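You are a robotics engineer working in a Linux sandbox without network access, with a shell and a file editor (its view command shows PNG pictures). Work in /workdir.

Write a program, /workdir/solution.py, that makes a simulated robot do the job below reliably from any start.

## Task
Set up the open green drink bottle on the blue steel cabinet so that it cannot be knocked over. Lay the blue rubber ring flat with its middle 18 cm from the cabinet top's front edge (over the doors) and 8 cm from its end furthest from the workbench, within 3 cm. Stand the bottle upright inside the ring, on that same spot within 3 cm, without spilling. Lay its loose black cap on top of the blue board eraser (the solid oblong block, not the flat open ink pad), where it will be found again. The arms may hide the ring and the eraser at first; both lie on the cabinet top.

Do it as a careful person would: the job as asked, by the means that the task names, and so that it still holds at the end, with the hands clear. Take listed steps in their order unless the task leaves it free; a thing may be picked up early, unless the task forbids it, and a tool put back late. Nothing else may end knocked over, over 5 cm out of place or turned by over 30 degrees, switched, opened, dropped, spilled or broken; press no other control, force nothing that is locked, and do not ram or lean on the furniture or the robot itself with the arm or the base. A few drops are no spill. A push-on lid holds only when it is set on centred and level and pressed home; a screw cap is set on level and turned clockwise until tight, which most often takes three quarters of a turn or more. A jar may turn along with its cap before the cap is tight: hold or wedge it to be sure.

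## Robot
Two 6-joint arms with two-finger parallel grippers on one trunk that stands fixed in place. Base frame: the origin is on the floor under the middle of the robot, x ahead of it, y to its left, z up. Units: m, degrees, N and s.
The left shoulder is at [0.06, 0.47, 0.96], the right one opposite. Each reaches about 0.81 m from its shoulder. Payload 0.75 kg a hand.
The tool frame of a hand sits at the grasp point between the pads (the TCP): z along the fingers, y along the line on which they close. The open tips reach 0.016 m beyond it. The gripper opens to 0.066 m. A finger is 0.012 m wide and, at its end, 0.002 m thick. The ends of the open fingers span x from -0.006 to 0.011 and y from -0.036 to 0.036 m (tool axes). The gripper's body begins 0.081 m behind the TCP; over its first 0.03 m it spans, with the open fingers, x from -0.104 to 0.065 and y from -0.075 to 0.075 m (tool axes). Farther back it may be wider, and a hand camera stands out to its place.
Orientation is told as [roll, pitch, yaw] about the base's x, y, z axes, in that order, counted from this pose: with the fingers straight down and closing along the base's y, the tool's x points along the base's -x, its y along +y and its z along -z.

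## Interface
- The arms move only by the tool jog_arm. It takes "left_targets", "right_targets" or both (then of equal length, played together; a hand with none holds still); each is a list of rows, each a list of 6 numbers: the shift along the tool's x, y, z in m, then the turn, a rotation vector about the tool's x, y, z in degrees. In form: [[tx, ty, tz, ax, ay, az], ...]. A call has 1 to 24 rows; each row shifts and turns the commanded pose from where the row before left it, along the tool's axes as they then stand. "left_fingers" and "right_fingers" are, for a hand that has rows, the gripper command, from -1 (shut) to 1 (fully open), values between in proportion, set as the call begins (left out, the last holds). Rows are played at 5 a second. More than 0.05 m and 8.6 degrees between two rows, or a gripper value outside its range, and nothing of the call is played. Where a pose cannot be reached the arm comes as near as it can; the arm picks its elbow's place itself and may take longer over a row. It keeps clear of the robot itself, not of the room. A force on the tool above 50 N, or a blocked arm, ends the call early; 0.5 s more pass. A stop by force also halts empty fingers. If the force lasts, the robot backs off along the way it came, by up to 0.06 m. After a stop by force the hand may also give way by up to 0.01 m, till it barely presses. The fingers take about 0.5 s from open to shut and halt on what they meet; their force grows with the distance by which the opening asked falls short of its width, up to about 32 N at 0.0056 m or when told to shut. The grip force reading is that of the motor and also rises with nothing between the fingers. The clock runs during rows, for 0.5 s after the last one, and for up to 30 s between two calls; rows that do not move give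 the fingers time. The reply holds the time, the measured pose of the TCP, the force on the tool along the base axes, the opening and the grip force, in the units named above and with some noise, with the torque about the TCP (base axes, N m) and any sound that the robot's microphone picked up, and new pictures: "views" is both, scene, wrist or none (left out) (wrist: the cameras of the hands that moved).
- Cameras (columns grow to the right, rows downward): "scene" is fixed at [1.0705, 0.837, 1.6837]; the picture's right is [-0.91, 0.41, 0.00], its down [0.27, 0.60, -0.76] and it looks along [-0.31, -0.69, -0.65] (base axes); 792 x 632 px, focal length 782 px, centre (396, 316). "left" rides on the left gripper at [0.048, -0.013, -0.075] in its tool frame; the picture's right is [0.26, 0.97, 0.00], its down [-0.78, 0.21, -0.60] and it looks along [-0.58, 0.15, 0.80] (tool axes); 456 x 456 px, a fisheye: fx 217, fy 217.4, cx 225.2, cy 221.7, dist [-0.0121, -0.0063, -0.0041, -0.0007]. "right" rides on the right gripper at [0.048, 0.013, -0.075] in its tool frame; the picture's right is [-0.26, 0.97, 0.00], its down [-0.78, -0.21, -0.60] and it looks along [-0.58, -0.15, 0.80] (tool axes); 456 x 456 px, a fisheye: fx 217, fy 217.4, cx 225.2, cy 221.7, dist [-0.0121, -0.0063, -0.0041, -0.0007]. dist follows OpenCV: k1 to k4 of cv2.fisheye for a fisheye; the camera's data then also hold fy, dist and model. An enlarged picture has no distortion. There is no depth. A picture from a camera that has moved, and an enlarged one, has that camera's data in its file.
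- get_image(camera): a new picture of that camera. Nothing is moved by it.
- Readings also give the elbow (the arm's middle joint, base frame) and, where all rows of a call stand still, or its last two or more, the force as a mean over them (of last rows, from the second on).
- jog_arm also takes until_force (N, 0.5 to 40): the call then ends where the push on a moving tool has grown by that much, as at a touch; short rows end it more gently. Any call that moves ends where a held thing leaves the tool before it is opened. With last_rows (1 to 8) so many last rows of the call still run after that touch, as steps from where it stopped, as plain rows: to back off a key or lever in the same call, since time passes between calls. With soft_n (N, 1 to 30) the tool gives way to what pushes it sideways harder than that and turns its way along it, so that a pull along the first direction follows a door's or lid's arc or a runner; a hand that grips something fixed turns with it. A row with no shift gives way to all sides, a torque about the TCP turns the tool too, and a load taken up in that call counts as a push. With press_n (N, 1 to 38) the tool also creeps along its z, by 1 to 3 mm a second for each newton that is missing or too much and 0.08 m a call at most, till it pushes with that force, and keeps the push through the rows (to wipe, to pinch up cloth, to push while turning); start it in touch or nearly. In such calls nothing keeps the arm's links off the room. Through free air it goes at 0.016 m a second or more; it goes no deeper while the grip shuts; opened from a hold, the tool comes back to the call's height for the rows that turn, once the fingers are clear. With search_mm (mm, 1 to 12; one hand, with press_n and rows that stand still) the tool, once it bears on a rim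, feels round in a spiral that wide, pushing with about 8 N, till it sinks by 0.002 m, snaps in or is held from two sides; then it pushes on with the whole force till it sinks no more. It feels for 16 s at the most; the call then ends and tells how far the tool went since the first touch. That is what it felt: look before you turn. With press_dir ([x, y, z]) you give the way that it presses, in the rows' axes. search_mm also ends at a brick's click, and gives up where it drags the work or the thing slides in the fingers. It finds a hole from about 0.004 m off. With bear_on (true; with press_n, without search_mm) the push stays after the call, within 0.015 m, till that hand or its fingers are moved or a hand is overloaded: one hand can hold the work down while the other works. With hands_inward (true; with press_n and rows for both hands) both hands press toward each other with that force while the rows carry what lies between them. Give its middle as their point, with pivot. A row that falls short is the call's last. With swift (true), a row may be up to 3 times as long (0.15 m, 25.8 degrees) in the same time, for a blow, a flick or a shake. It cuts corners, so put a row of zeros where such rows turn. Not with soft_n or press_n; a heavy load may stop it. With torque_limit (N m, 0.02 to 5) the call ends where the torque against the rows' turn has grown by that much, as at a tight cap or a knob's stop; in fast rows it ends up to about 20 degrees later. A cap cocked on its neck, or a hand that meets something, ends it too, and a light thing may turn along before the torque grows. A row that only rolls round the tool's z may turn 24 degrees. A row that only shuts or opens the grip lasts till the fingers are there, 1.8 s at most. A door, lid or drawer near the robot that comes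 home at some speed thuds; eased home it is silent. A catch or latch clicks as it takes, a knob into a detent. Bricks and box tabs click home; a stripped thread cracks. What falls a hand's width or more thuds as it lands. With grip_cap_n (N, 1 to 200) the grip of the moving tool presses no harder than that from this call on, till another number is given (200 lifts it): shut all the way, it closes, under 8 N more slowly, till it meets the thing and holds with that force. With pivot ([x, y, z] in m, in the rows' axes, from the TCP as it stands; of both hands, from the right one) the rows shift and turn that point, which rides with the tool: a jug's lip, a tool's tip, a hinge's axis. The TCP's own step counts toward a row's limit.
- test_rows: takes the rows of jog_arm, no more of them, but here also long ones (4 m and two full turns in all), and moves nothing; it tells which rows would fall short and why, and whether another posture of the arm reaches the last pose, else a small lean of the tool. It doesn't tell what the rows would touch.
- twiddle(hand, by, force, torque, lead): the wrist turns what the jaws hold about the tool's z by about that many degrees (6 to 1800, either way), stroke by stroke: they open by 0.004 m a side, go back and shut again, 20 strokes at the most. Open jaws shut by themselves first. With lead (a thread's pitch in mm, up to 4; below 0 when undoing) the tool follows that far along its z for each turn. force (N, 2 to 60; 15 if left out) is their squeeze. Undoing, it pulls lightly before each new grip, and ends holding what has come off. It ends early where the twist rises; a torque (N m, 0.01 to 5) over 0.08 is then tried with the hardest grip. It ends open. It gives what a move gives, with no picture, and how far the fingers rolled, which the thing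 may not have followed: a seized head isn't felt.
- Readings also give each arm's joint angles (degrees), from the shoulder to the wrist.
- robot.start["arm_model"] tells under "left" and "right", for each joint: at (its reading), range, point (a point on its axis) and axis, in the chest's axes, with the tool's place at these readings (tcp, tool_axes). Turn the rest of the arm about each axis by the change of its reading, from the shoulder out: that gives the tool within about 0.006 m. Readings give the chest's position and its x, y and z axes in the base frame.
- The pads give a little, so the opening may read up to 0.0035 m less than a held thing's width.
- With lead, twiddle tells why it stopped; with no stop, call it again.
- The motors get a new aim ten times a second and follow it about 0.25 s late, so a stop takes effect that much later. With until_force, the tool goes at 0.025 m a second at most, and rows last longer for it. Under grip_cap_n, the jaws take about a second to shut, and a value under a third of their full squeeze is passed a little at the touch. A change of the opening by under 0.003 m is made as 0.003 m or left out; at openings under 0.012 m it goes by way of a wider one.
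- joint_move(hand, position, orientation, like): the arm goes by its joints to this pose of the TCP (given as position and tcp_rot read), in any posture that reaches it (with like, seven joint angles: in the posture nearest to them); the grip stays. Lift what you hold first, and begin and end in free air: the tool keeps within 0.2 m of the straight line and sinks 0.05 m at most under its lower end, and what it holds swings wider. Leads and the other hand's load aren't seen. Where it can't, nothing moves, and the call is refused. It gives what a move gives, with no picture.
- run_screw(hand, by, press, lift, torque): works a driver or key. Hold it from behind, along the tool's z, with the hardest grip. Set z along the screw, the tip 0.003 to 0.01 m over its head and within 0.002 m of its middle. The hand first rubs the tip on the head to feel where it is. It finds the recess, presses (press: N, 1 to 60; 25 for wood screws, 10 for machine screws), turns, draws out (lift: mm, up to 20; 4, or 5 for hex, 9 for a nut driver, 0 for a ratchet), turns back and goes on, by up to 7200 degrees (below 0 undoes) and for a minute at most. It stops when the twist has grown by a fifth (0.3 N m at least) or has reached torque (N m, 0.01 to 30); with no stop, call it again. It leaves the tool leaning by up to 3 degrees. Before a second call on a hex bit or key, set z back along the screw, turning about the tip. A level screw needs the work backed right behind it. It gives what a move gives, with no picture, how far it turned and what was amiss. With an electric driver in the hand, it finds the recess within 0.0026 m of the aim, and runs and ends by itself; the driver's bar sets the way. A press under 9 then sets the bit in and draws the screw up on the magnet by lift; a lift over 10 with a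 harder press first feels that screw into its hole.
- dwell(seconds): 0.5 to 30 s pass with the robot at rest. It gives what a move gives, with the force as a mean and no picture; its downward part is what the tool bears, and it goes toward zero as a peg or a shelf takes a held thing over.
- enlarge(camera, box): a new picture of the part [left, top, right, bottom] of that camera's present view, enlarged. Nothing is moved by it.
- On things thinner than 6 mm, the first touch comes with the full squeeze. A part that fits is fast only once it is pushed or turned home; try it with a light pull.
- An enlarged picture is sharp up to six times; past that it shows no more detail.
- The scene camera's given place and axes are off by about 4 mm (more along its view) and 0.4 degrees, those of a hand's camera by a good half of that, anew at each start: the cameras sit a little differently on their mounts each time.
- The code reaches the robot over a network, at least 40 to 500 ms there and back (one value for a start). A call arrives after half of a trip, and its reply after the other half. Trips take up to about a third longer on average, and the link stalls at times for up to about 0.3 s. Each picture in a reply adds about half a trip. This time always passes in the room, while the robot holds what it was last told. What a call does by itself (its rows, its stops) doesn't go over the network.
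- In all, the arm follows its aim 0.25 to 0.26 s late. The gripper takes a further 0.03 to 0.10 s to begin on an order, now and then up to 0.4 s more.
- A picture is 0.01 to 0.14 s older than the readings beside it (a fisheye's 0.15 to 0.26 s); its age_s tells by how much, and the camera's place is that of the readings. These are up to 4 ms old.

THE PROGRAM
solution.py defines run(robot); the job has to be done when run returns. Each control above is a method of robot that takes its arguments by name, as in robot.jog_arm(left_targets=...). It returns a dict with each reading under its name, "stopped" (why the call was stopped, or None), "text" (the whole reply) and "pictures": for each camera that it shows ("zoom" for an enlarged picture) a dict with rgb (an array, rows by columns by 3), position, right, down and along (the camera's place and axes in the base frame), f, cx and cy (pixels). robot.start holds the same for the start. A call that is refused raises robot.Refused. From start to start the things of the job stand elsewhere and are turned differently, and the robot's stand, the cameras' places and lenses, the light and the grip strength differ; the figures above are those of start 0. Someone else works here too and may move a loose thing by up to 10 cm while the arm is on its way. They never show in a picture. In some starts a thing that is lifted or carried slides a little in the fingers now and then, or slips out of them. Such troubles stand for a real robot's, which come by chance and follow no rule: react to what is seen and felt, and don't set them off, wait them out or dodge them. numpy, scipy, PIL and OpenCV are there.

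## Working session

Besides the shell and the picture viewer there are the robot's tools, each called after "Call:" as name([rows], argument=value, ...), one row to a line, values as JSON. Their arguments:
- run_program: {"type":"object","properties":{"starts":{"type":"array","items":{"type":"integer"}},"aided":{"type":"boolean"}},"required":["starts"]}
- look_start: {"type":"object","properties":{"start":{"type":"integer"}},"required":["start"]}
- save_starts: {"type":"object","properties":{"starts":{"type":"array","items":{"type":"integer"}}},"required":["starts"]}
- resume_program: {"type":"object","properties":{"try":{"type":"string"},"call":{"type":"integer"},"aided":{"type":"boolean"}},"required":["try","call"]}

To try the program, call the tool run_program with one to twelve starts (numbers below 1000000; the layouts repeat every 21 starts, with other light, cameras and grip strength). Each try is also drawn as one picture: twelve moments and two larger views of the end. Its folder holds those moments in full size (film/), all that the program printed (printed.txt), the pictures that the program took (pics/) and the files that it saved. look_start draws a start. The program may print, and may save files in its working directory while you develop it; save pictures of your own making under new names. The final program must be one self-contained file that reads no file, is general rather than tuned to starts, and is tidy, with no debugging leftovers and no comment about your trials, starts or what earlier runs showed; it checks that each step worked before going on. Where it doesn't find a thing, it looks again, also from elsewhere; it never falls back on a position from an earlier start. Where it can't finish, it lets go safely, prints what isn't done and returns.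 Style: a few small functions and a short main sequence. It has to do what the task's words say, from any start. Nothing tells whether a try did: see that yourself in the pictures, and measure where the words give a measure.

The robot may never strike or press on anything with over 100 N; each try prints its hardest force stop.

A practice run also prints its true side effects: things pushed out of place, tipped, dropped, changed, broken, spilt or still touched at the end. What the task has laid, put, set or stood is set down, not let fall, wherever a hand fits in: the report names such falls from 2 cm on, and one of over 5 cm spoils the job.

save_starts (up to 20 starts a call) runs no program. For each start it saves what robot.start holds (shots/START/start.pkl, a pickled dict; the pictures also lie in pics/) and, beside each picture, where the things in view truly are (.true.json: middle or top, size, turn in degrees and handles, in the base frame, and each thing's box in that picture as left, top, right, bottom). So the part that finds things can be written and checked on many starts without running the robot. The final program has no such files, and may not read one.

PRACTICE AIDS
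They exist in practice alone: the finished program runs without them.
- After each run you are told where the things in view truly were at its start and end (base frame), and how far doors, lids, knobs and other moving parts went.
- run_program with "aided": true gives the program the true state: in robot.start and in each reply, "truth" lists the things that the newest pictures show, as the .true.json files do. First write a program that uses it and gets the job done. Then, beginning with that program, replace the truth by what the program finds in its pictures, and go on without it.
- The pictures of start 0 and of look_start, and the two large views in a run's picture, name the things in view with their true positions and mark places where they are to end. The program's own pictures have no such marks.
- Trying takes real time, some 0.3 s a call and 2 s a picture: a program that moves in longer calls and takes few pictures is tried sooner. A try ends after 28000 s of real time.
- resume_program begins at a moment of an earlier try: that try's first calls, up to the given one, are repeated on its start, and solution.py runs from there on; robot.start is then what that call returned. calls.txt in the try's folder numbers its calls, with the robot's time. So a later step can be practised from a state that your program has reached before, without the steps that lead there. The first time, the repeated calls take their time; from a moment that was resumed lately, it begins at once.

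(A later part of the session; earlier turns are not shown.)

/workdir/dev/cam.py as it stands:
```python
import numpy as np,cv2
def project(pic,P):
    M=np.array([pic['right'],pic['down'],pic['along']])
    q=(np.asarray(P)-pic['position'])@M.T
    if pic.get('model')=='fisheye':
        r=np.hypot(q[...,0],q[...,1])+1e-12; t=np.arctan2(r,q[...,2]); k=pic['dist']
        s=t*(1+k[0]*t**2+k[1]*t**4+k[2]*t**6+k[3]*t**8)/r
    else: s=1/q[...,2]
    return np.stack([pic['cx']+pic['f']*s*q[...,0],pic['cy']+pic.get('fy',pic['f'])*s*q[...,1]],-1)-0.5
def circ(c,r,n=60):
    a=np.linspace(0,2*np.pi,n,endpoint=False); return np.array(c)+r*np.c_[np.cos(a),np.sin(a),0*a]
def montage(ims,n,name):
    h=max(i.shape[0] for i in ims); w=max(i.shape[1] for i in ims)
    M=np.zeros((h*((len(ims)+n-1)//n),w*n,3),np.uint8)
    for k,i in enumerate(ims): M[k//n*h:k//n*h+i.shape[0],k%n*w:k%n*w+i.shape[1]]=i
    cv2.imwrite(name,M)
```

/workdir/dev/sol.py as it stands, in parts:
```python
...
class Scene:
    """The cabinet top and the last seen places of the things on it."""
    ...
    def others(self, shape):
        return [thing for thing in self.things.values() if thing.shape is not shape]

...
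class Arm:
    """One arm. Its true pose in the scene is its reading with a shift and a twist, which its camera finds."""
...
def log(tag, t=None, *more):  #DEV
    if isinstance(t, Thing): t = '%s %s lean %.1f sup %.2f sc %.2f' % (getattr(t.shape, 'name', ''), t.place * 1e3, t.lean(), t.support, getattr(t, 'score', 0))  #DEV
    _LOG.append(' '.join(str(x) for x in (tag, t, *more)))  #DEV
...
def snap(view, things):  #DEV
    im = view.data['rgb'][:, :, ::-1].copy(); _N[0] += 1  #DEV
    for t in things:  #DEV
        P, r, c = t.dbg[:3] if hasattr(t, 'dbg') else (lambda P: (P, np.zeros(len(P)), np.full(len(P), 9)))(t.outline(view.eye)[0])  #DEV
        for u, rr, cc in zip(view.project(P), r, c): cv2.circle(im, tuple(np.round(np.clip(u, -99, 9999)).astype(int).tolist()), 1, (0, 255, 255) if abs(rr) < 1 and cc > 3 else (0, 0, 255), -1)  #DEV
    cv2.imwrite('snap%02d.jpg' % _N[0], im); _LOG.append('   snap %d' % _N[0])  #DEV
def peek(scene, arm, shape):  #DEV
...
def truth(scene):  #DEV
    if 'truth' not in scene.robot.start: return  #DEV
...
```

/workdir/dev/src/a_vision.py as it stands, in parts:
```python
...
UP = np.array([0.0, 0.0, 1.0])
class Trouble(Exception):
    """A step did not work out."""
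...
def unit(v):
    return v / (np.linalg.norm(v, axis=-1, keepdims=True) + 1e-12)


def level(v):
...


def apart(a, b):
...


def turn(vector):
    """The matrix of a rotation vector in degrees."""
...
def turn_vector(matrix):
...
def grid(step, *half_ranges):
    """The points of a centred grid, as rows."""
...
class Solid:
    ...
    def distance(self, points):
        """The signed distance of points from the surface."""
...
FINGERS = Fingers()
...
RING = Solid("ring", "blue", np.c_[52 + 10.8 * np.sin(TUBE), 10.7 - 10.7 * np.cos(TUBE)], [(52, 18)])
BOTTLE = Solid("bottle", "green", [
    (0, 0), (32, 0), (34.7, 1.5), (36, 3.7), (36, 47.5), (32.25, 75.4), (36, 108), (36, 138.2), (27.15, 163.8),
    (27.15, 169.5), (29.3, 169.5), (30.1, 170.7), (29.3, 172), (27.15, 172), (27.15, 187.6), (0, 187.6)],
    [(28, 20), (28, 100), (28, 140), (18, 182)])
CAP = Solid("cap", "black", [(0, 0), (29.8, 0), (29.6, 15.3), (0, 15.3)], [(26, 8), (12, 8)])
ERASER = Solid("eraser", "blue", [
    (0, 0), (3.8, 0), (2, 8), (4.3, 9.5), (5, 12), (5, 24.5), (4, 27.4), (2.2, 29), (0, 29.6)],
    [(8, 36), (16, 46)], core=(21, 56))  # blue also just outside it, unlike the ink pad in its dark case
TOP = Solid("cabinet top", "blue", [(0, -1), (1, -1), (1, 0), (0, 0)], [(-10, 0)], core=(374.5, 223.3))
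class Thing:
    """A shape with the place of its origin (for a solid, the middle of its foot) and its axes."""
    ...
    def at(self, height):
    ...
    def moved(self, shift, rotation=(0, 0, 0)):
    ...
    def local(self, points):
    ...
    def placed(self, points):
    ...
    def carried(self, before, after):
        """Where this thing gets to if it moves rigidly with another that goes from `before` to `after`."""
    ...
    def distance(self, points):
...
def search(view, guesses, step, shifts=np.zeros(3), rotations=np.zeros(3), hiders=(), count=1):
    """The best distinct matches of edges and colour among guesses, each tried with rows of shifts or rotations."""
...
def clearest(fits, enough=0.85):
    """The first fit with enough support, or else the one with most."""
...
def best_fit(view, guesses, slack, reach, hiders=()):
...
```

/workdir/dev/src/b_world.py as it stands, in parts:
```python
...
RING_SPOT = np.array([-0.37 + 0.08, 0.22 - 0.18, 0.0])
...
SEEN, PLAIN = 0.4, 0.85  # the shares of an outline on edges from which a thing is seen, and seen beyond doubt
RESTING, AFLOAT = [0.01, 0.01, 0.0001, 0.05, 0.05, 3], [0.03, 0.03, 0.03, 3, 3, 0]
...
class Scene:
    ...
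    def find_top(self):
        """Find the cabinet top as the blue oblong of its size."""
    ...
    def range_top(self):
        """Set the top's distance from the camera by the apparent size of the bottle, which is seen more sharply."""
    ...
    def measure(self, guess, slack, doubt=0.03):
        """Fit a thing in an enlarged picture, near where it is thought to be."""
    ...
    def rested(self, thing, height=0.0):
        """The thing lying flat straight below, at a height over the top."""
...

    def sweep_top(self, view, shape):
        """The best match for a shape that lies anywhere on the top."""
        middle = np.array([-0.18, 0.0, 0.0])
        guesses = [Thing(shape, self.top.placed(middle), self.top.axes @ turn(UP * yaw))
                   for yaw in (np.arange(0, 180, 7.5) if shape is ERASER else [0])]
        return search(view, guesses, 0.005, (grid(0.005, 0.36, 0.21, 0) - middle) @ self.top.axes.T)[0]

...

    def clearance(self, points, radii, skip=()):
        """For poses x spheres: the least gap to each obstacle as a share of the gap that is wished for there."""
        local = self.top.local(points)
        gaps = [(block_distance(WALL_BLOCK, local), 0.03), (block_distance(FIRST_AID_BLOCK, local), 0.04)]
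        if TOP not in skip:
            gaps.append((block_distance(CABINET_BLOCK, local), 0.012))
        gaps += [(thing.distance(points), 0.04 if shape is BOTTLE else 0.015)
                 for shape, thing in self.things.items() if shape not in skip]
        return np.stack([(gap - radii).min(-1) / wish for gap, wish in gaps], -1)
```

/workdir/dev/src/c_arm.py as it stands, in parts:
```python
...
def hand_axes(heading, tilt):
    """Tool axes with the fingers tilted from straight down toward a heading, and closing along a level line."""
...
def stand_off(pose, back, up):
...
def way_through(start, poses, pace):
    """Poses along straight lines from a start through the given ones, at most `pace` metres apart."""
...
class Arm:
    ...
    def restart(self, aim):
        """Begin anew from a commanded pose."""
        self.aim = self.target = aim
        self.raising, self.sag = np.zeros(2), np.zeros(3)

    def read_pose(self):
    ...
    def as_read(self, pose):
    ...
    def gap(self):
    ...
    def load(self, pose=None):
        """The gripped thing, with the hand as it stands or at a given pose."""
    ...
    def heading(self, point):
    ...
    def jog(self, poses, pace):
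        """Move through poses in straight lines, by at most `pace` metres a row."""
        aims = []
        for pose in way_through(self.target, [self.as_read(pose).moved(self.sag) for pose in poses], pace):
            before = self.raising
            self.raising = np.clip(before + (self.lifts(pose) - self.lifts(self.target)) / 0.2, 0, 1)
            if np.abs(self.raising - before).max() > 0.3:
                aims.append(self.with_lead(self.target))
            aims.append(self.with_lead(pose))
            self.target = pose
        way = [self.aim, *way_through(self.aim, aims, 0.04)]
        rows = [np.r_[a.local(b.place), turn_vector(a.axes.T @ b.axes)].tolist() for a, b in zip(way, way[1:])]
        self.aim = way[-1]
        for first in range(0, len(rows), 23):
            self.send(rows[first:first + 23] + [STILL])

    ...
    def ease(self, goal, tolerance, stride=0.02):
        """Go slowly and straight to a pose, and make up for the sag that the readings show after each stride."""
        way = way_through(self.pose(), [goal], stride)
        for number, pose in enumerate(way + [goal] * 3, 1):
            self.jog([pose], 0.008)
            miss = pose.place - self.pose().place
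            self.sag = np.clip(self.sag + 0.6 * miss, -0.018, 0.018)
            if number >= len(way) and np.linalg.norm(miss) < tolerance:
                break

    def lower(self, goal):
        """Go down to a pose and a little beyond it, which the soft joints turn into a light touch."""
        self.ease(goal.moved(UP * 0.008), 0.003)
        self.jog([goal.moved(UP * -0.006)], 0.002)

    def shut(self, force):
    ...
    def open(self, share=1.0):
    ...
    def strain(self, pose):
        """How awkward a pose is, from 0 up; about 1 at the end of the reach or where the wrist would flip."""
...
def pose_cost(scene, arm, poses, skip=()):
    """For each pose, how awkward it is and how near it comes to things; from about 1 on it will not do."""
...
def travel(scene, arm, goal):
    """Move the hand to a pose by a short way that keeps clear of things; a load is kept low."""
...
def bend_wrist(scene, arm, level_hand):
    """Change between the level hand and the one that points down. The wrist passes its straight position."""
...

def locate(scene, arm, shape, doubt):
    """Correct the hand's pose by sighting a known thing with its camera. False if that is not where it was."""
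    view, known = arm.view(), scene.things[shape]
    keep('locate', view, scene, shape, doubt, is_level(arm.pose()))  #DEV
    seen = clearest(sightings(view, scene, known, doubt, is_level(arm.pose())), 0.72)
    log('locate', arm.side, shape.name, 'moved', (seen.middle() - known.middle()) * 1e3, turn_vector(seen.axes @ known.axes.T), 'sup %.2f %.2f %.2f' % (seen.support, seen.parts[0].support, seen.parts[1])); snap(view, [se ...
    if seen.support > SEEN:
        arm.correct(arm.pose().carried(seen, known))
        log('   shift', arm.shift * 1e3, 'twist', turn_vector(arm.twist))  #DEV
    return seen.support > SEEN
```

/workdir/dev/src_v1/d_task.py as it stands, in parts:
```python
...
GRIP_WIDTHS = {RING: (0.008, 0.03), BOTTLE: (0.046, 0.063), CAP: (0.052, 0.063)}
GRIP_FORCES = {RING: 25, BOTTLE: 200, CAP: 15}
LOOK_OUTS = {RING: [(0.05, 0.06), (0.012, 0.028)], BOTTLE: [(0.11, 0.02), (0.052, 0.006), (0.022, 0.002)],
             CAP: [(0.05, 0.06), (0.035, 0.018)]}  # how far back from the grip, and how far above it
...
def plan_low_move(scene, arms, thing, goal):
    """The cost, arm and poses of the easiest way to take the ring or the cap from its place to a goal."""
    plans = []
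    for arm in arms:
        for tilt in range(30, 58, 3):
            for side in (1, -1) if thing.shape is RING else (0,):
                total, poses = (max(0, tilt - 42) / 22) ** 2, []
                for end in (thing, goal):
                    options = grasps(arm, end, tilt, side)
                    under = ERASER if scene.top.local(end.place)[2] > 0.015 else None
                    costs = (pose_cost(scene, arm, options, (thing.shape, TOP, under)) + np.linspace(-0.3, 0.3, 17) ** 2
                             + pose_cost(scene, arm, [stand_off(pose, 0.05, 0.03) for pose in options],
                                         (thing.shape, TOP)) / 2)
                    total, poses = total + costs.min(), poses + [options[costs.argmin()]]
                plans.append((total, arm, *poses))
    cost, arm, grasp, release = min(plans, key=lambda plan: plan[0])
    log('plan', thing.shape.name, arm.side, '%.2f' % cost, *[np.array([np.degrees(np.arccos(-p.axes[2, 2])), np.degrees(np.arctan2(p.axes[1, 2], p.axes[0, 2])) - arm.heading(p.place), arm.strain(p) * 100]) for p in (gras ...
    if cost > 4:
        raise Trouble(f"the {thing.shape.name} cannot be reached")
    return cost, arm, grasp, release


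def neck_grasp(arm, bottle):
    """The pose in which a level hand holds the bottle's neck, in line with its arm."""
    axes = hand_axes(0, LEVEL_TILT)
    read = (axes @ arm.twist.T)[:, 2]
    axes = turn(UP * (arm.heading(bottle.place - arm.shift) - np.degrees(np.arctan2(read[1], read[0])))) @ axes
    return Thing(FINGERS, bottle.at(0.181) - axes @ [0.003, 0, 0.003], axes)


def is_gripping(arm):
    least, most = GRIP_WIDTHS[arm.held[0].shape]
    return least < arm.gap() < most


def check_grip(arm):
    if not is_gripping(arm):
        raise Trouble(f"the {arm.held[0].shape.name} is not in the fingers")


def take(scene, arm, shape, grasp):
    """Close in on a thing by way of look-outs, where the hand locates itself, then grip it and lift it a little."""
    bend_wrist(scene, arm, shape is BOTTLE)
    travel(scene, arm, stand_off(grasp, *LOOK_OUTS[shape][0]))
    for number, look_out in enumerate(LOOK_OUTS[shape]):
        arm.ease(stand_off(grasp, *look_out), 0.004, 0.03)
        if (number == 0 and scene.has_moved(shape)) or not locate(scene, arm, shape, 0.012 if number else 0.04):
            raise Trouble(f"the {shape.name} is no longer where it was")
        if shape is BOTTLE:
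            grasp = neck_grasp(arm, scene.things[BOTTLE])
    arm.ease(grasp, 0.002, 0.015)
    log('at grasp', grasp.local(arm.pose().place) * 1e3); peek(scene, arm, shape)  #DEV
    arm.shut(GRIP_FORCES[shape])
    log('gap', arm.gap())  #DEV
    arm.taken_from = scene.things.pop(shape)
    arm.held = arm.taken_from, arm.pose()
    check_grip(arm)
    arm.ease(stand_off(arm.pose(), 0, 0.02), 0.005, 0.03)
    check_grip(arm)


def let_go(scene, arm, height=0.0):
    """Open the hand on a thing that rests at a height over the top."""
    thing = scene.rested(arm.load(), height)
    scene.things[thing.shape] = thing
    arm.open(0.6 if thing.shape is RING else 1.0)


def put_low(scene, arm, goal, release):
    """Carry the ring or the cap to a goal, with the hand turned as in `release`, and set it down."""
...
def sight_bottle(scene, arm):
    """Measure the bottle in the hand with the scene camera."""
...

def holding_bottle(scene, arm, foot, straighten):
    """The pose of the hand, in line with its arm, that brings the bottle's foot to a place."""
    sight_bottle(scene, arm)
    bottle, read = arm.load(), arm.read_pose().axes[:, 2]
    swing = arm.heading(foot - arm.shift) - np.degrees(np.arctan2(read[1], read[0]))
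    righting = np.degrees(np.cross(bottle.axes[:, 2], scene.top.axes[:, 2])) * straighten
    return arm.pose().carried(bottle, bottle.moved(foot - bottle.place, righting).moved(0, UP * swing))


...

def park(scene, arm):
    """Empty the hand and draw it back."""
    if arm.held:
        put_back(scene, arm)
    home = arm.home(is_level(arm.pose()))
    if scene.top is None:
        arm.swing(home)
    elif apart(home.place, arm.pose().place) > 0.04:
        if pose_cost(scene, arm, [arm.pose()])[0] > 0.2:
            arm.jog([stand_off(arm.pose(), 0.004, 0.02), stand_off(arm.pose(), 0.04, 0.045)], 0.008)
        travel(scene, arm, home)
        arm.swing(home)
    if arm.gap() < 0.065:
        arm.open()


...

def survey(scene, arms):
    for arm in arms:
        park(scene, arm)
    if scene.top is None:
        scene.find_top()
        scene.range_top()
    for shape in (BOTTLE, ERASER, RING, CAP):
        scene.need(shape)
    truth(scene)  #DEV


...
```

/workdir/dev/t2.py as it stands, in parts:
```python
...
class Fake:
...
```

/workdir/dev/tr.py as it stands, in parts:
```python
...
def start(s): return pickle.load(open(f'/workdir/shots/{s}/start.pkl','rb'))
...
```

```bash
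cd /workdir/dev && sed -n '160,200p' ../runs/012_start16/log.txt | grep -v snap | cut -c1-170 | sed 's/truth ring.*ttle/truth/; s/lid.*//'; for r in ../runs/0{09,10,11,12}*; do echo -n "${r##*/} "; grep -m1 -A4 '^gap 0.05[0-3]' $r/log.txt | grep -E "^held| F " | sed -E 's/.*(F \[[^]]*\]).*/\1/; s/.*vs expected (\[[^]]*\]).*/\1/' | tr '\n' ' '; grep ^held $r/log.txt | sed -E 's/.*vs expected \[[^]]* (-?[0-9.]+) *\] top.*/\1/' | tr '\n' ' '; echo; done
```

```text
   shift [-10.5 -11.1   3.6] twist [-0.2 -0.3 -1.2]
  . 189.8 r n3 miss [ 1.   0.5 -0.2] at [ 386.3  129.3 1075.7] q [ 61  32   0  82  -1 -30   2] F [-11 -17   0] gap 65.8 
  . 191.3 r n3 miss [ 0.9 -0.4 -0.8] at [ 391.2  137.9 1074.5] q [ 61  34   0  79  -1 -28   2] F [-11 -19   0] gap 65.8 
at grasp [ 0.8 -1.   0. ]
   truth [-311.5  187.7   93. ] t0 
  . 195.3 r n6 miss [ 0.6  0.  -0.4] at [ 391.4  138.1 1074.4] q [ 61  34   0  79   0 -28   1] F [ -7 -12   0] gap 51.2 
gap 0.0512
  . 197.2 r n5 miss [  0.6   2.  -15.4] at [ 392.   140.1 1079. ] q [ 61  34   0  78   0 -24   1] F [  0   2 -15] gap 51.2 
  . 198.7 r n3 miss [ 0.3  1.1 -6.6] at [ 391.7  139.2 1087.8] q [ 61  33   0  77   0 -23   1] F [ -1   2 -14] gap 51.2 
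  . 200.0 r n2 miss [ 0.1  1.  -2.7] at [ 391.5  139.1 1091.7] q [ 61  32   0  77   0 -22   1] F [  0   1 -14] gap 51.2 
find ring [505.3  52.1 895.3] lean 0.4 sup 0.86 sc 0.48 [-288.5   38.7    0. ]
held bottle [379.6 125.6 912.9] lean 2.0 sup 0.85 sc 0.55 vs expected [1.6 1.4 0.3] top [-316.7  181.6   17.6]
   truth [-312.4  185.6  111. ] t1 
  . 204.4 r n4 miss [0.9 0.4 0.3] at [ 388.2  133.9 1108.4] q [ 61  30   0  78  -1 -20   1] F [13 24 -7] gap 51.0 
held bottle [376.4 119.3 929.7] lean 2.2 sup 0.88 sc 0.60 vs expected [ 0.3 -0.1  0.1] top [-323.6  179.8   34.4]
   truth [-318.8  185.3  127. ] t2 
  . 209.1 r n9 miss [-1.1  0.4 -1.4] at [ 429.1  110.2 1106.9] q [ 57  30   0  77  -1 -18   2] F [ -2  -2 -12] gap 51.0 
  . 211.7 r n9 miss [-1.  -0.5  2.1] at [ 471.3   85.3 1110.2] q [ 53  31   0  76  -1 -18   1] F [-15 -18  -3] gap 51.0 
  . 214.2 r n8 miss [ 0.5 -1.2  1. ] at [ 514.8   60.5 1109. ] q [ 49  32   0  74   0 -19   0] F [-16 -18  -4] gap 51.0 
held bottle [501.8  44.9 929. ] lean 2.2 sup 0.85 sc 0.54 vs expected [-0.5 -1.4 -1.3] top [-296.5   36.5   33.8]
   truth [-292.    41.7  127. ] t2 
  . 217.7 r n3 miss [ 0.9 -1.7  0.8] at [ 519.2   66.  1102. ] q [ 49  34   0  71   0 -16   1] F [-16 -20  -6] gap 51.0 
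  . 219.0 r n2 miss [ 1.7 -1.5 -0. ] at [ 520.    66.2 1101.2] q [ 49  34   0  71   0 -16   0] F [-16 -20  -6] gap 51.0 
  . 220.4 r n2 miss [ 1.3 -1.2 -0. ] at [ 519.6   66.5 1101.2] q [ 50  34   0  71   1 -16   0] F [-16 -19  -4] gap 50.9 
held bottle [502.9  47.8 921.5] lean 3.6 sup 0.84 sc 0.57 vs expected [-0.2  0.5  0.1] top [-293.6   37.7   26.3]
   truth [-287.   42.  120.] t3 
  . 223.9 r n3 miss [-0.4 -0.9  0.4] at [ 521.7   69.9 1089.3] q [ 50  35   0  70   2 -15  -1] F [-16 -19  -4] gap 50.9 
held bottle [502.2  47.4 909.6] lean 5.0 sup 0.80 sc 0.51 vs expected [-0.1 -0.5 -0.3] top [-294.3   37.9   14.3]
   truth [-284.8   42.6  108. ] t4 
  . 227.3 r n3 miss [0.4 0.7 0.4] at [ 525.2   75.4 1083.4] q [ 50  37   0  68   2 -13  -2] F [-13 -18  -5] gap 50.9 
  . 230.2 r n10 miss [-2.3  0.9  7.9] at [ 522.5   75.6 1076.9] q [ 50  37   0  69   1 -15   0] F [5 4 7] gap 51.0 
held bottle [501.1  50.5 897.2] lean 5.9 sup 0.80 sc 0.51 vs expected [-0.2 -0.3 -0.3] top [-292.6   40.8    1.9]
   truth [-281.    45.9   95. ] t5 
  . 234.7 r n3 miss [-2.2  0.8  7.9] at [ 522.6   75.5 1076.9] q [ 50  37   0  69   1 -15   0] F [ 0 -2 -1] gap 65.9 
  . 238.4 r n14 miss [-1.1  0.3  9. ] at [ 495.6   45.3 1130.9] q [ 50  26   0  78   5 -12  -4] F [18 18  1] gap 65.9 
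travel right [-316.9   41.7  239.1] [-316.9   41.7  239.1] [-607.7  140.6  266.3] [-607.7  140.6  266.3] worst 0.00
  . 243.0 r n18 miss [-1.5  1.3 14.6] at [ 227.7 -106.1 1174.5] q [ 66 -27   0 136   2 -25  -2] F [ 9 13  0] gap 65.9 
  . 244.2 r n0 miss [-0.9 -0.3  1. ] at [ 228.3 -107.7 1160.9] q [ 65 -26   0 138   0 -29  -1] F [-1  0  7] gap 65.9 
find bottle [502.7  52.  895.3] lean 0.4 sup 0.88 sc 0.61 [-290.3   40.6    0. ]
009_start1 
009_start2 F [-5 -5 -4] F [ 4  5 -7] F [  6   8 -12] F [  7  10 -10] -4.8 -0.4 -0. 0.3 -0.2 0. 
009_start3 F [-4 -7 -3] F [  2   2 -11] F [  5   5 -13] F [  3   5 -10] 0.5 -0. 0. 0. 0.4 -0.5 
009_start4 F [-4 -4 -5] F [  1   2 -11] F [  2   4 -14] F [  1   1 -13] -0.2 0. -0.4 -0. 0.2 -0.3 
009_start5 F [-3 -5 -3] F [  0   0 -11] F [  4   8 -10] F [  3   5 -10] -0.3 0.3 -1.1 0.5 -0.1 -0.4 
009_start6 F [-5 -8 -4] F [ 4  4 -8] F [14 15 -7] F [15 17 -5] 0.3 0.3 -0.7 -0.1 0. -0.2 
010_start4 F [-4 -4 -3] F [  5   5 -10] F [ 9 11 -8] F [  6   8 -10] -0.1 0.3 -0.9 -0.4 -0.3 0.2 
010_start7 F [-2 -4 -3] F [ 1 -1 -8] F [  5   5 -13] F [16 19 -6] 0.6 0.7 -0.7 0.1 0. -0.8 
010_start8 
010_start9 F [-4 -6 -4] F [ -1   1 -10] F [  2  -1 -13] F [10 11 -8] 0.8 0.4 -1.5 -0.2 0.3 -0.7 
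011_start4 F [  0  -1 -16] F [  0   0 -14] [0.3 0.5 0.1] 0.1 0.3 -0.8 0.1 -0.2 0.1 
011_start5 F [  1   0 -14] F [ -1   2 -14] [-0.   0.2 -0.2] -0.2 0.2 -1.2 0. 0.1 -0.7 
011_start7 F [  0   1 -13] F [  1   2 -13] F [  2   2 -13] 0.5 0.5 -0.6 -0.2 1.1 -1.6 
011_start8 F [ -1   0 -14] F [  0   0 -13] [-0.1  1.   0.1] 0.1 0.4 0.1 0.6 -0.5 -0.3 
012_start10 F [  0   0 -14] F [  0   0 -15] [ 0.4  1.5 -0.4] -0.4 0.1 2.3 -0. -0.2 0.3 
012_start11 F [  1   0 -14] F [  0  -2 -15] [ 1.2 -0.   0.4] 0.4 0.6 0.5 -0.3 -0.3 0.3 
012_start12 F [  0  -2 -15] F [  0  -1 -15] F [ -1   1 -14] -0. 0.2 -6.3 0.1 -0.2 0.3 
012_start13 F [  1   0 -15] F [  1   1 -14] [ 2.3 -0.5  0.2] 0.2 0.5 -7.2 0.1 0.7 -0.9 
012_start14 F [  2   0 -13] F [  1   0 -15] [1.8 1.2 1. ] 1. -0.6 -0.3 -0.2 0.3 -0.1 
012_start15 
012_start16 F [-1  0 -8] [  0.1   0.1 -17.8] -17.8 -19.5 0.3 0.1 -1.3 0.1 -0.3 -0.3 
012_start17 F [  0   2 -15] F [  0   2 -14] F [ -1   1 -15] -0. 0.4 -0.3 0.1 -0. -0.8 
012_start18 F [  0   2 -13] F [  1   1 -13] [0.3 0.6 0.2] 0.2 0.2 -1. 0.2 -0.2 -0.3 
012_start19 F [  3   1 -15] F [  3   4 -14] F [  2   2 -14] 0.7 0.3 -2. -0.1 0.3 -0.2 
```

```bash
cd /workdir/dev && cat > r1.py <<'EOF'
from kp import *
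from t2 import Fake
def world(s):
    d=tr.start(s);T=tr.truth(s);R=Fake(d);sc=Scene(R);tt=T['steel cabinet top'];sc.top=Thing(TOP,tt['top'],turn(UP*(tt['yaw']+180)))
    for n,S in (('ball ring',RING),('lid',CAP),('board eraser',ERASER),('drink bottle',BOTTLE)):
        if n not in T: T[n]=next(tr.truth(k)[n] for k in range(s%21,84,21) if n in tr.truth(k))
        sc.things[S]=Thing(S,[*T[n]['centre'][:2],tt['top'][2]],turn(UP*T[n]['yaw']))
    return sc,[Arm(R,'left'),Arm(R,'right')]
if __name__=='__main__':
    rng=np.random.default_rng(0);D=[]
    for s in range(20):
        sc,arms=world(s);r=sc.things[RING];o=[]
        while len(o)<300:
            a=rng.uniform(0,7);q=r.moved(np.array([np.cos(a),np.sin(a),0])*rng.uniform(.04,.1));l=sc.top.local(q.place)
            if abs(l[0])>.37-.06 or abs(l[1])>.22-.06 or min(t.distance(q.at(.01)[None])[0] for t in sc.others(RING))<.065: continue
            o.append(min(np.linalg.norm(level(q.place-a.shoulder)) for a in arms))
        D+=o;print(s,*[sc.top.local(t.place)[:2]*1e3 for t in sc.things.values()],'%.3f'%np.linalg.norm(level(r.place-arms[1].shoulder)),np.percentile(o,[50,90,100])*1e3)
    D=np.array(D);print([(x,round((D>x).mean(),3)) for x in(.75,.76,.77,.78,.8,.82,.83,.84,.85)])
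EOF
python3 r1.py; grep -h -A0 "truth ring" ../runs/009_start1/log.txt | cut -c1-40 | uniq; for s in 10 11 13 17 18; do grep -h "truth ring" ../runs/012_start$s/log.txt | cut -c10-40 | uniq | head -2 | tr '\n' ' '; echo; done
```

```text
0 [-308.7 -102.3] [-208.3  183.1] [-122.8   26.9] [-328.5  183.8] 0.657 [707.2 740.1 755.8]
1 [-299.9  -87.1] [-209.8  182.5] [-116.8    6.5] [-329.1  174.3] 0.744 [778.9 810.6 832.9]
2 [-300.  -89.] [-210.5  181.6] [-91.1 126.9] [-304.9  173.6] 0.638 [686.7 723.3 737. ]
3 [-288.6  -82.2] [-210.1  182.3] [-133.    20.1] [-335.5  185.7] 0.651 [692.2 731.9 749.3]
4 [-270.8  -81.3] [-210.5  181.6] [-109.4   34.2] [-330.1  179.6] 0.669 [714.3 749.4 766.9]
5 [-281.1 -104.1] [-211.4  180.1] [-100.6   30.5] [-332.8  182.2] 0.701 [734.5 777.  797.3]
6 [-290.3  -98.2] [-209.   181.9] [-48.   46.8] [-294.4  192.6] 0.697 [745.1 781.1 797. ]
7 [-301.   -64.3] [-209.8  182.4] [-142.2   36.1] [-314.7  182.1] 0.682 [731.7 766.2 780.6]
8 [-299.5  -89.4] [-210.3  180.4] [-147.6    7.7] [-313.2  172.8] 0.691 [741.7 774.3 789.8]
9 [-317.9  -96.1] [-211.4  180.6] [-147.7   26.6] [-308.6  178.2] 0.697 [748.5 778.1 796.3]
10 [-223.3 -107.4] [-209.   182.1] [-140.7   53.5] [-314.6  178.8] 0.665 [688.7 747.2 764. ]
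11 [-299.8  -87. ] [-209.2  183. ] [-102.4   45. ] [-327.8  175.8] 0.683 [722.3 763.5 781.2]
12 [-268.5  -97.8] [-210.8  180.3] [-114.2  -18.1] [-336.4  174.8] 0.756 [767.6 828.  851.1]
13 [-214.5  -69.5] [-209.8  182.7] [-59.5 112.5] [-333.1  192.5] 0.727 [738.9 802.  825.2]
14 [-300.2  -87.2] [-210.1  182.8] [-92.9  55.6] [-299.4  159.7] 0.698 [747.9 779.8 796.9]
15 [-297.5  -98.2] [-211.4  180.3] [-143.6   21.8] [-344.   173.5] 0.689 [734.5 769.9 787.5]
16 [-304.1  -70.9] [-209.8  183.4] [-111.8  -26.9] [-307.8  189.5] 0.693 [729.5 762.1 777.7]
17 [-293.   -67.3] [-209.   183.8] [-96.  110.8] [-334.2  182.3] 0.699 [739.5 777.9 796.9]
18 [-320.4  -81.4] [-210.4  181.9] [-109.3   61.3] [-299.  170.] 0.621 [675.8 707.2 719.4]
19 [-297.6  -99.6] [-211.4  180.3] [-85.6  19.6] [-342.3  168.4] 0.727 [772.3 809.7 825.8]
[(0.75, np.float64(0.303)), (0.76, np.float64(0.227)), (0.77, np.float64(0.16)), (0.78, np.float64(0.107)), (0.8, np.float64(0.04)), (0.82, np.float64(0.012)), (0.83, np.float64(0.005)), (0.84, np.float64(0.002)), (0.85, np.float64(0.0))]
   truth ring [-299.9  -87.1   11. ] t0 
--
   truth ring [-205.2 -104.5   11. ] t0 
--
   truth ring [-205.2 -104.5   11. ] t0 
--
   truth ring [-205.2 -104.5   11. ] t0 
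--
   truth ring [-205.2 -104.5   11. ] t0 
--
   truth ring [-205.2 -104.5   11. ] t0 
--
   truth ring [-205.2 -104.5   11. ] t0 
--
   truth ring [-205.2 -104.5   11. ] t0 
--
   truth ring [-205.2 -104.5   11. ] t0 
ring [-223.3 -107.4   10. ] t0  ring [-283.7  -61.1   10. ] t0  
ring [-299.8  -87.    11. ] t0  ring [-287.1    6.6   11. ] t0  
ring [-214.5  -69.5   11. ] t0  ring [-302.1 -109.2   11. ] t0  
ring [-293.   -67.3   11. ] t0  ring [-301.1 -131.8   11. ] t0  
ring [-320.4  -81.4   11. ] t0  ring [-251.9 -130.7   11. ] t0  
```

```bash
cd /workdir/dev && python3 - <<'EOF'
p='src/c_arm.py';s=open(p).read()
s=s.replace("self.raising, self.sag = np.zeros(2), np.zeros(3)","self.raising, self.sag, self.droop = np.zeros(2), np.zeros(3), 0.0")
s=s.replace('''        aims = []
        for pose in way_through(self.target, [self.as_read(pose).moved(self.sag) for pose in poses], pace):
''','''        aims, targets = [], [self.as_read(pose).moved(self.sag, pose.axes[:, 1] * self.droop) for pose in poses]
        for pose in way_through(self.target, targets, pace):
''')
s=s.replace('''            self.sag = np.clip(self.sag + 0.6 * miss, -0.018, 0.018)
''','''            self.sag = np.clip(self.sag + 0.6 * miss, -0.018, 0.018)
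            self.droop = np.clip(self.droop + 0.6 * turn_vector(self.pose().axes.T @ pose.axes)[1], -5, 5)
''')
s=s.replace("def locate(scene, arm, shape, doubt):","def locate(scene, arm, shape, doubt, needed=0.45):")
s=s.replace("    if seen.support > SEEN:\n        arm.correct","    if seen.support > needed:\n        arm.correct").replace("    return seen.support > SEEN\n","    return seen.support > needed\n")
s=s.replace('''    def lower(self, goal):
        """Go down to a pose and a little beyond it, which the soft joints turn into a light touch."""
        self.ease(goal.moved(UP * 0.008), 0.003)
        self.jog([goal.moved(UP * -0.006)], 0.002)
''','''    def lower(self, goal, beyond=0.006):
        """Go down to a pose and a little beyond it, which the soft joints turn into a light touch."""
        self.ease(goal.moved(UP * 0.008), 0.003)
        self.jog([goal.moved(UP * -beyond)], 0.002)
''')
open(p,'w').write(s)

p='src/b_world.py';s=open(p).read()
old=s[s.index("    def sweep_top"):s.index("    def clearance")]
new='''    def sweep_top(self, view, shape, count):
        """The best matches for a shape that lies anywhere on the top."""
        middle = np.array([-0.18, 0.0, 0.0])
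        guesses = [Thing(shape, self.top.placed(middle), self.top.axes @ turn(UP * yaw))
                   for yaw in (np.arange(0, 180, 7.5) if shape is ERASER else [0])]
        return search(view, guesses, 0.005, (grid(0.005, 0.36, 0.21, 0) - middle) @ self.top.axes.T, count=count)

    def guesses(self, shape):
        if shape in self.things:
            yield self.things[shape]
        if shape is CAP and ERASER in self.things:
            yield Thing(CAP, self.things[ERASER].at(ERASER.height), self.top.axes)
        yield from self.sweep_top(self.view(), shape, 3)

    def note(self, thing):
        """Keep a thing's place if it is seen there, else forget it."""
        log('find', thing, self.top.local(thing.place) * 1e3)  #DEV
        self.things.pop(thing.shape, None)
        if thing.support > SEEN:
            self.things[thing.shape] = thing
        return thing.support > SEEN

    def find(self, shape):
        """Look for a resting thing where it was last, then all over the top. False if it is not seen."""
        return self.note(clearest((self.measure(guess, RESTING) for guess in self.guesses(shape)), 0.62))

    def has_moved(self, shape):
        """Whether a thing is seen beside its last place."""
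        seen = self.measure(self.things[shape], RESTING, 0.05)
        log('check', seen, (seen.place - self.things[shape].place) * 1e3)  #DEV
        return seen.support > SEEN and apart(seen.place, self.things[shape].place) > 0.008

    def need(self, shape):
        if shape not in self.things and not self.find(shape):
            raise Trouble(f"the {shape.name} is not to be seen")
        return self.things[shape]

'''
s=s.replace(old,new)
open(p,'w').write(s)

p='src/d_task.py';s=open(p).read()
s=s.replace('''    """The cost, arm and poses of the easiest way to take the ring or the cap from its place to a goal."""''','''    """The cost, arm and poses of the easiest way to take the ring or the cap from its place to a goal."""''')
s=s.replace('''    if cost > 4:
        raise Trouble(f"the {thing.shape.name} cannot be reached")
    return cost, arm, grasp, release
''','''    return cost, arm, grasp, release


def plan_pull(scene, arms, ring, goal):
    """The cost, arm and poses of the easiest way to draw the ring nearer with the fingertips over its near side."""
    plans = []
    for arm in arms:
        for tilt in range(45, 68, 2):
            axes = hand_axes(arm.heading(ring.place), tilt)
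            ahead, slope = unit(level(axes[:, 2])), np.radians(78 - tilt)
            touch = ring.middle() - 0.052 * ahead + RING.height / 2 * (np.sin(slope) * ahead + np.cos(slope) * UP)
            hook = Thing(FINGERS, touch - axes @ [0.009, 0, 0.011], axes)
            for swing in range(-30, 31, 15):
                pull = turn(UP * swing) @ ahead * min(0.72 - apart(ring.place, arm.shoulder), -0.04)
                room = scene.clearance(ring.placed(RING.probes)[None] + pull, 0.011, (RING, TOP)).min()
                cost = pose_cost(scene, arm, [hook, hook.moved(pull)], (RING, TOP)).sum() + max(1 - room, 0)
                cost += (tilt / 80) ** 4 + (swing / 90) ** 2 + 3 * apart(ring.place + pull, goal.place)
                plans.append((cost, arm, hook, hook.moved(pull)))
    return min(plans, key=lambda plan: plan[0])
''')
s=s.replace("bottle.at(0.181)","bottle.at(0.177)")
old=s[s.index("def take("):s.index("def let_go(")]
new='''def close_in(scene, arm, shape, grasp):
    """Approach a grasp by way of look-outs, where the hand locates itself. Returns the grasp as it then stands."""
    bend_wrist(scene, arm, shape is BOTTLE)
    travel(scene, arm, stand_off(grasp, *LOOK_OUTS[shape][0]))
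    for number, look_out in enumerate(LOOK_OUTS[shape]):
        arm.ease(stand_off(grasp, *look_out), 0.004, 0.03)
        if scene.has_moved(shape) or not locate(scene, arm, shape, 0.012 if number else 0.04):
            raise Trouble(f"the {shape.name} is no longer where it was")
        if shape is BOTTLE:
            grasp = neck_grasp(arm, scene.things[BOTTLE])
    return grasp


def take(scene, arm, shape, grasp):
    """Grip a thing and lift it a little."""
    arm.ease(close_in(scene, arm, shape, grasp), 0.002, 0.015)
    log('at grasp', grasp.local(arm.pose().place) * 1e3); peek(scene, arm, shape)  #DEV
    arm.shut(GRIP_FORCES[shape])
    log('gap', arm.gap())  #DEV
    arm.taken_from = scene.things.pop(shape)
    arm.held = arm.taken_from, arm.pose()
    check_grip(arm)
    arm.ease(stand_off(arm.pose(), 0, 0.016), 0.005, 0.03)
    check_grip(arm)


def pull_ring(scene, arm, hook, end):
    close_in(scene, arm, RING, hook)
    arm.open(0.3)
    arm.lower(hook, 0.012)
    peek(scene, arm, RING)  #DEV
    arm.jog([end.moved(UP * -0.012)], 0.006)
    peek(scene, arm, RING)  #DEV
    arm.jog([end.moved(UP * 0.04)], 0.008)


'''
s=s.replace(old,new)
old=s[s.index("def holding_bottle("):s.index("def park(")]
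new='''def holding_bottle(scene, arm, foot):
    """The pose of the hand, in line with its arm, that brings the bottle upright with its foot at a place."""
    sight_bottle(scene, arm)
    bottle, read = arm.load(), arm.read_pose().axes[:, 2]
    swing = arm.heading(foot - arm.shift) - np.degrees(np.arctan2(read[1], read[0]))
    righting = np.degrees(np.cross(bottle.axes[:, 2], scene.top.axes[:, 2])) * 0.6
    return arm.pose().carried(bottle, bottle.moved(foot - bottle.place, righting).moved(0, UP * swing))


def carry_bottle(scene, arm, foot):
    """Carry the bottle to a place just over the ring's height."""
    arm.ease(holding_bottle(scene, arm, scene.rested(arm.load(), CARRY_HEIGHT).place), 0.003)
    arm.jog([holding_bottle(scene, arm, foot + UP * CARRY_HEIGHT)], 0.012)


def put_bottle(scene, arm, foot):
    """Lower the bottle onto a place below it, under the scene camera's eye."""
    for height in (0.027, 0.015):
        pose = holding_bottle(scene, arm, foot + UP * height)
        if arm.load().place[2] > foot[2] + height - 0.008:
            arm.ease(pose, 0.002)
    arm.lower(holding_bottle(scene, arm, foot))
    sight_bottle(scene, arm)  #DEV
    let_go(scene, arm)


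def put_back(scene, arm):
    """Set a thing that is still in the fingers down where it was taken from."""
    origin = arm.taken_from
    if not is_gripping(arm):
        let_go(scene, arm)
    elif origin.shape is BOTTLE:
        if apart(level(origin.place), level(arm.load().place)) > 0.015:
            carry_bottle(scene, arm, origin.place)
        put_bottle(scene, arm, origin.place)
    else:
        put_low(scene, arm, origin, arm.held[1])


'''
s=s.replace(old,new)
s=s.replace("GRIP_FORCES = ","CARRY_HEIGHT = 0.038\nGRIP_FORCES = ")
old=s[s.index("def survey("):]
new='''def look_for(scene, arm, shape, spot):
    """Look for a thing with a hand's camera, aimed at a spot of the top. False if it is not seen."""
    aim = Thing(FINGERS, scene.top.placed(spot), hand_axes(arm.heading(scene.top.placed(spot)), 30))
    look_out = stand_off(aim, 0.17, 0.24)
    if pose_cost(scene, arm, [look_out])[0] > 0.5:
        return False
    bend_wrist(scene, arm, False)
    travel(scene, arm, look_out)
    if any(locate(scene, arm, known, 0.04) for known in (ERASER, RING, CAP, BOTTLE) if known in scene.things):
        view = arm.view()
        scene.note(best_fit(view, scene.sweep_top(view, shape, 5), RESTING, 0.008, scene.others(shape)))
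        snap(view, [t for t in scene.things.values() if t.shape is shape])  #DEV
    park(scene, arm)
    return shape in scene.things


def survey(scene, arms):
    """Draw the hands back and find the things, with the hands' cameras where the scene camera misses one."""
    for arm in arms:
        park(scene, arm)
    if scene.top is None:
        scene.find_top()
        scene.range_top()
    for shape in [shape for shape in (BOTTLE, ERASER, RING, CAP) if not scene.find(shape)]:
        any(look_for(scene, arm, shape, spot) for spot in LOOK_SPOTS for arm in arms)
    truth(scene)  #DEV


def lay_ring(scene, arms):
    ring, goal = scene.need(RING), Thing(RING, scene.top.placed(RING_SPOT), scene.top.axes)
    cost, arm, grasp, release = plan_low_move(scene, arms, ring, goal)
    if arm.strain(grasp) > 0.6 and apart(ring.place, arm.shoulder) > 0.75:
        pull_ring(scene, *plan_pull(scene, arms, ring, goal)[1:])
        return
    if cost > 4:
        raise Trouble("the ring cannot be reached")
    take(scene, arm, RING, grasp)
    put_low(scene, arm, goal, release)


def stand_bottle(scene, arms):
    bottle, goal = scene.need(BOTTLE), Thing(BOTTLE, scene.need(RING).place)
    arm = min(arms, key=lambda arm: round(pose_cost(
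        scene, arm, [neck_grasp(arm, bottle), neck_grasp(arm, goal)], [BOTTLE]).sum()))
    take(scene, arm, BOTTLE, neck_grasp(arm, bottle))
    gripped = arm.load()
    sight_bottle(scene, arm)
    if gripped.place[2] - arm.load().place[2] > 0.008:
        raise Trouble("the bottle has slid in the fingers")
    carry_bottle(scene, arm, goal.place)
    if not scene.find(RING) or apart(scene.things[RING].place, goal.place) > 0.008:
        raise Trouble("the ring is no longer where it was")
    put_bottle(scene, arm, goal.place)


def lay_cap(scene, arms):
    goal = Thing(CAP, scene.need(ERASER).at(ERASER.height), scene.top.axes)
    cost, arm, grasp, release = plan_low_move(scene, arms, scene.need(CAP), goal)
    if cost > 4:
        raise Trouble("the cap cannot be brought to the eraser")
    take(scene, arm, CAP, grasp)
    travel(scene, arm, stand_off(release, 0.015, 0.035))
    log('believed cap', scene.top.local(arm.load().middle()) * 1e3, 'eraser', scene.top.local(scene.things[ERASER].middle()) * 1e3); truth(scene)  #DEV
    if not scene.find(ERASER) or apart(scene.things[ERASER].at(ERASER.height), goal.place) > 0.008:
        raise Trouble("the eraser is no longer where it was")
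    locate(scene, arm, ERASER, 0.015, 0.6)
    log('believed2 cap', scene.top.local(arm.load().middle()) * 1e3)  #DEV
    put_low(scene, arm, goal, release)


def unfinished(scene):
    """The steps that the last survey does not show as done, in their order."""
    def near(shape, place, tolerance):
        return shape in scene.things and apart(scene.things[shape].place, place) < tolerance

    things, spot = scene.things, scene.top.placed(RING_SPOT)
    inside = RING in things and near(BOTTLE, things[RING].place, 0.011)
    done = {lay_ring: near(RING, spot, 0.026 if inside else 0.016), stand_bottle: inside and near(BOTTLE, spot, 0.028),
            lay_cap: ERASER in things and near(CAP, things[ERASER].at(ERASER.height), 0.015)}
    return [step for step in STEPS if not done[step]]


STEPS = {lay_ring: "laying the ring on its spot", stand_bottle: "standing the bottle in the ring",
         lay_cap: "laying the cap on the eraser"}


def run(robot):
    scene, arms = Scene(robot), [Arm(robot, "right"), Arm(robot, "left")]
    to_do = list(STEPS)
    for rounds_left in range(14, 0, -1):
        try:
            survey(scene, arms)
            to_do = unfinished(scene)
            if not to_do or rounds_left <= 2:
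                break
            to_do[0](scene, arms)
        except (Trouble, robot.Refused) as trouble:
            print(f"Trouble: {trouble}")
            log('TROUBLE', trouble)  #DEV
    print("Not done: " + "; ".join(STEPS[step] for step in to_do) if to_do else "Done.")
'''
s=s.replace(old,new)
s=s.replace("CARRY_HEIGHT = 0.038\n","CARRY_HEIGHT = 0.038\nLOOK_SPOTS = np.array([(-0.24, -0.05, 0), (-0.1, 0.05, 0)])\n")
open(p,'w').write(s)
EOF
python3 build.py; grep -h "^check eraser" ../runs/01[12]*/log.txt | cut -c1-100 | head -30
```

```text
1103 lines
check eraser [686.6  46.3 907. ] lean 0.3 sup 0.63 sc 0.37 [-0.  0. -0.]
check eraser [630.3 174.2 895.8] lean 0.4 sup 0.55 sc 0.23 [-0.1  0.   0. ]
check eraser [708.8  84.8 892.3] lean 0.5 sup 0.47 sc 0.35 [6.4 0.9 0.1]
check eraser [698.9  71.8 887.4] lean 0.4 sup 0.43 sc 0.29 [-2.1  1.1 -0. ]
check eraser [602.9  65.1 907.1] lean 0.5 sup 0.31 sc 0.05 [-8.8 49.8 -0.4]
check eraser [637.4 176.4 891.3] lean 0.2 sup 0.62 sc 0.25 [-0. -0. -0.]
check eraser [724.8 137.2 895.6] lean 0.3 sup 0.62 sc 0.20 [-0.1  0.  -0. ]
check eraser [706.4  83.1 897.7] lean 0.2 sup 0.46 sc 0.23 [0.2 0.6 0. ]
check eraser [718.1  96.9 897.7] lean 0.2 sup 0.61 sc 0.25 [11.  15.2  0. ]
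check eraser [692.8 136.6 905.6] lean 0.1 sup 0.63 sc 0.35 [-0.1  0.  -0. ]
check eraser [673.8 139.1 894.2] lean 0.4 sup 0.57 sc 0.31 [-0. -0.  0.]
check eraser [632.  196.8 899.5] lean 0.2 sup 0.56 sc 0.26 [3.6 9.8 0. ]
check eraser [632.  196.8 899.5] lean 0.2 sup 0.53 sc 0.25 [3.6 9.8 0. ]
check eraser [628.4 187.1 899.5] lean 0.2 sup 0.58 sc 0.21 [ 0.   0.1 -0. ]
check eraser [632.  196.8 899.5] lean 0.2 sup 0.55 sc 0.26 [3.6 9.8 0. ]
check eraser [632.  196.8 899.5] lean 0.2 sup 0.56 sc 0.26 [3.6 9.8 0. ]
check eraser [634.4 126.3 900.3] lean 0.3 sup 0.57 sc 0.31 [ 0.  -0.1 -0. ]
check eraser [716.9 148.8 905.6] lean 0.2 sup 0.54 sc 0.27 [-0.1 -0.  -0. ]
```

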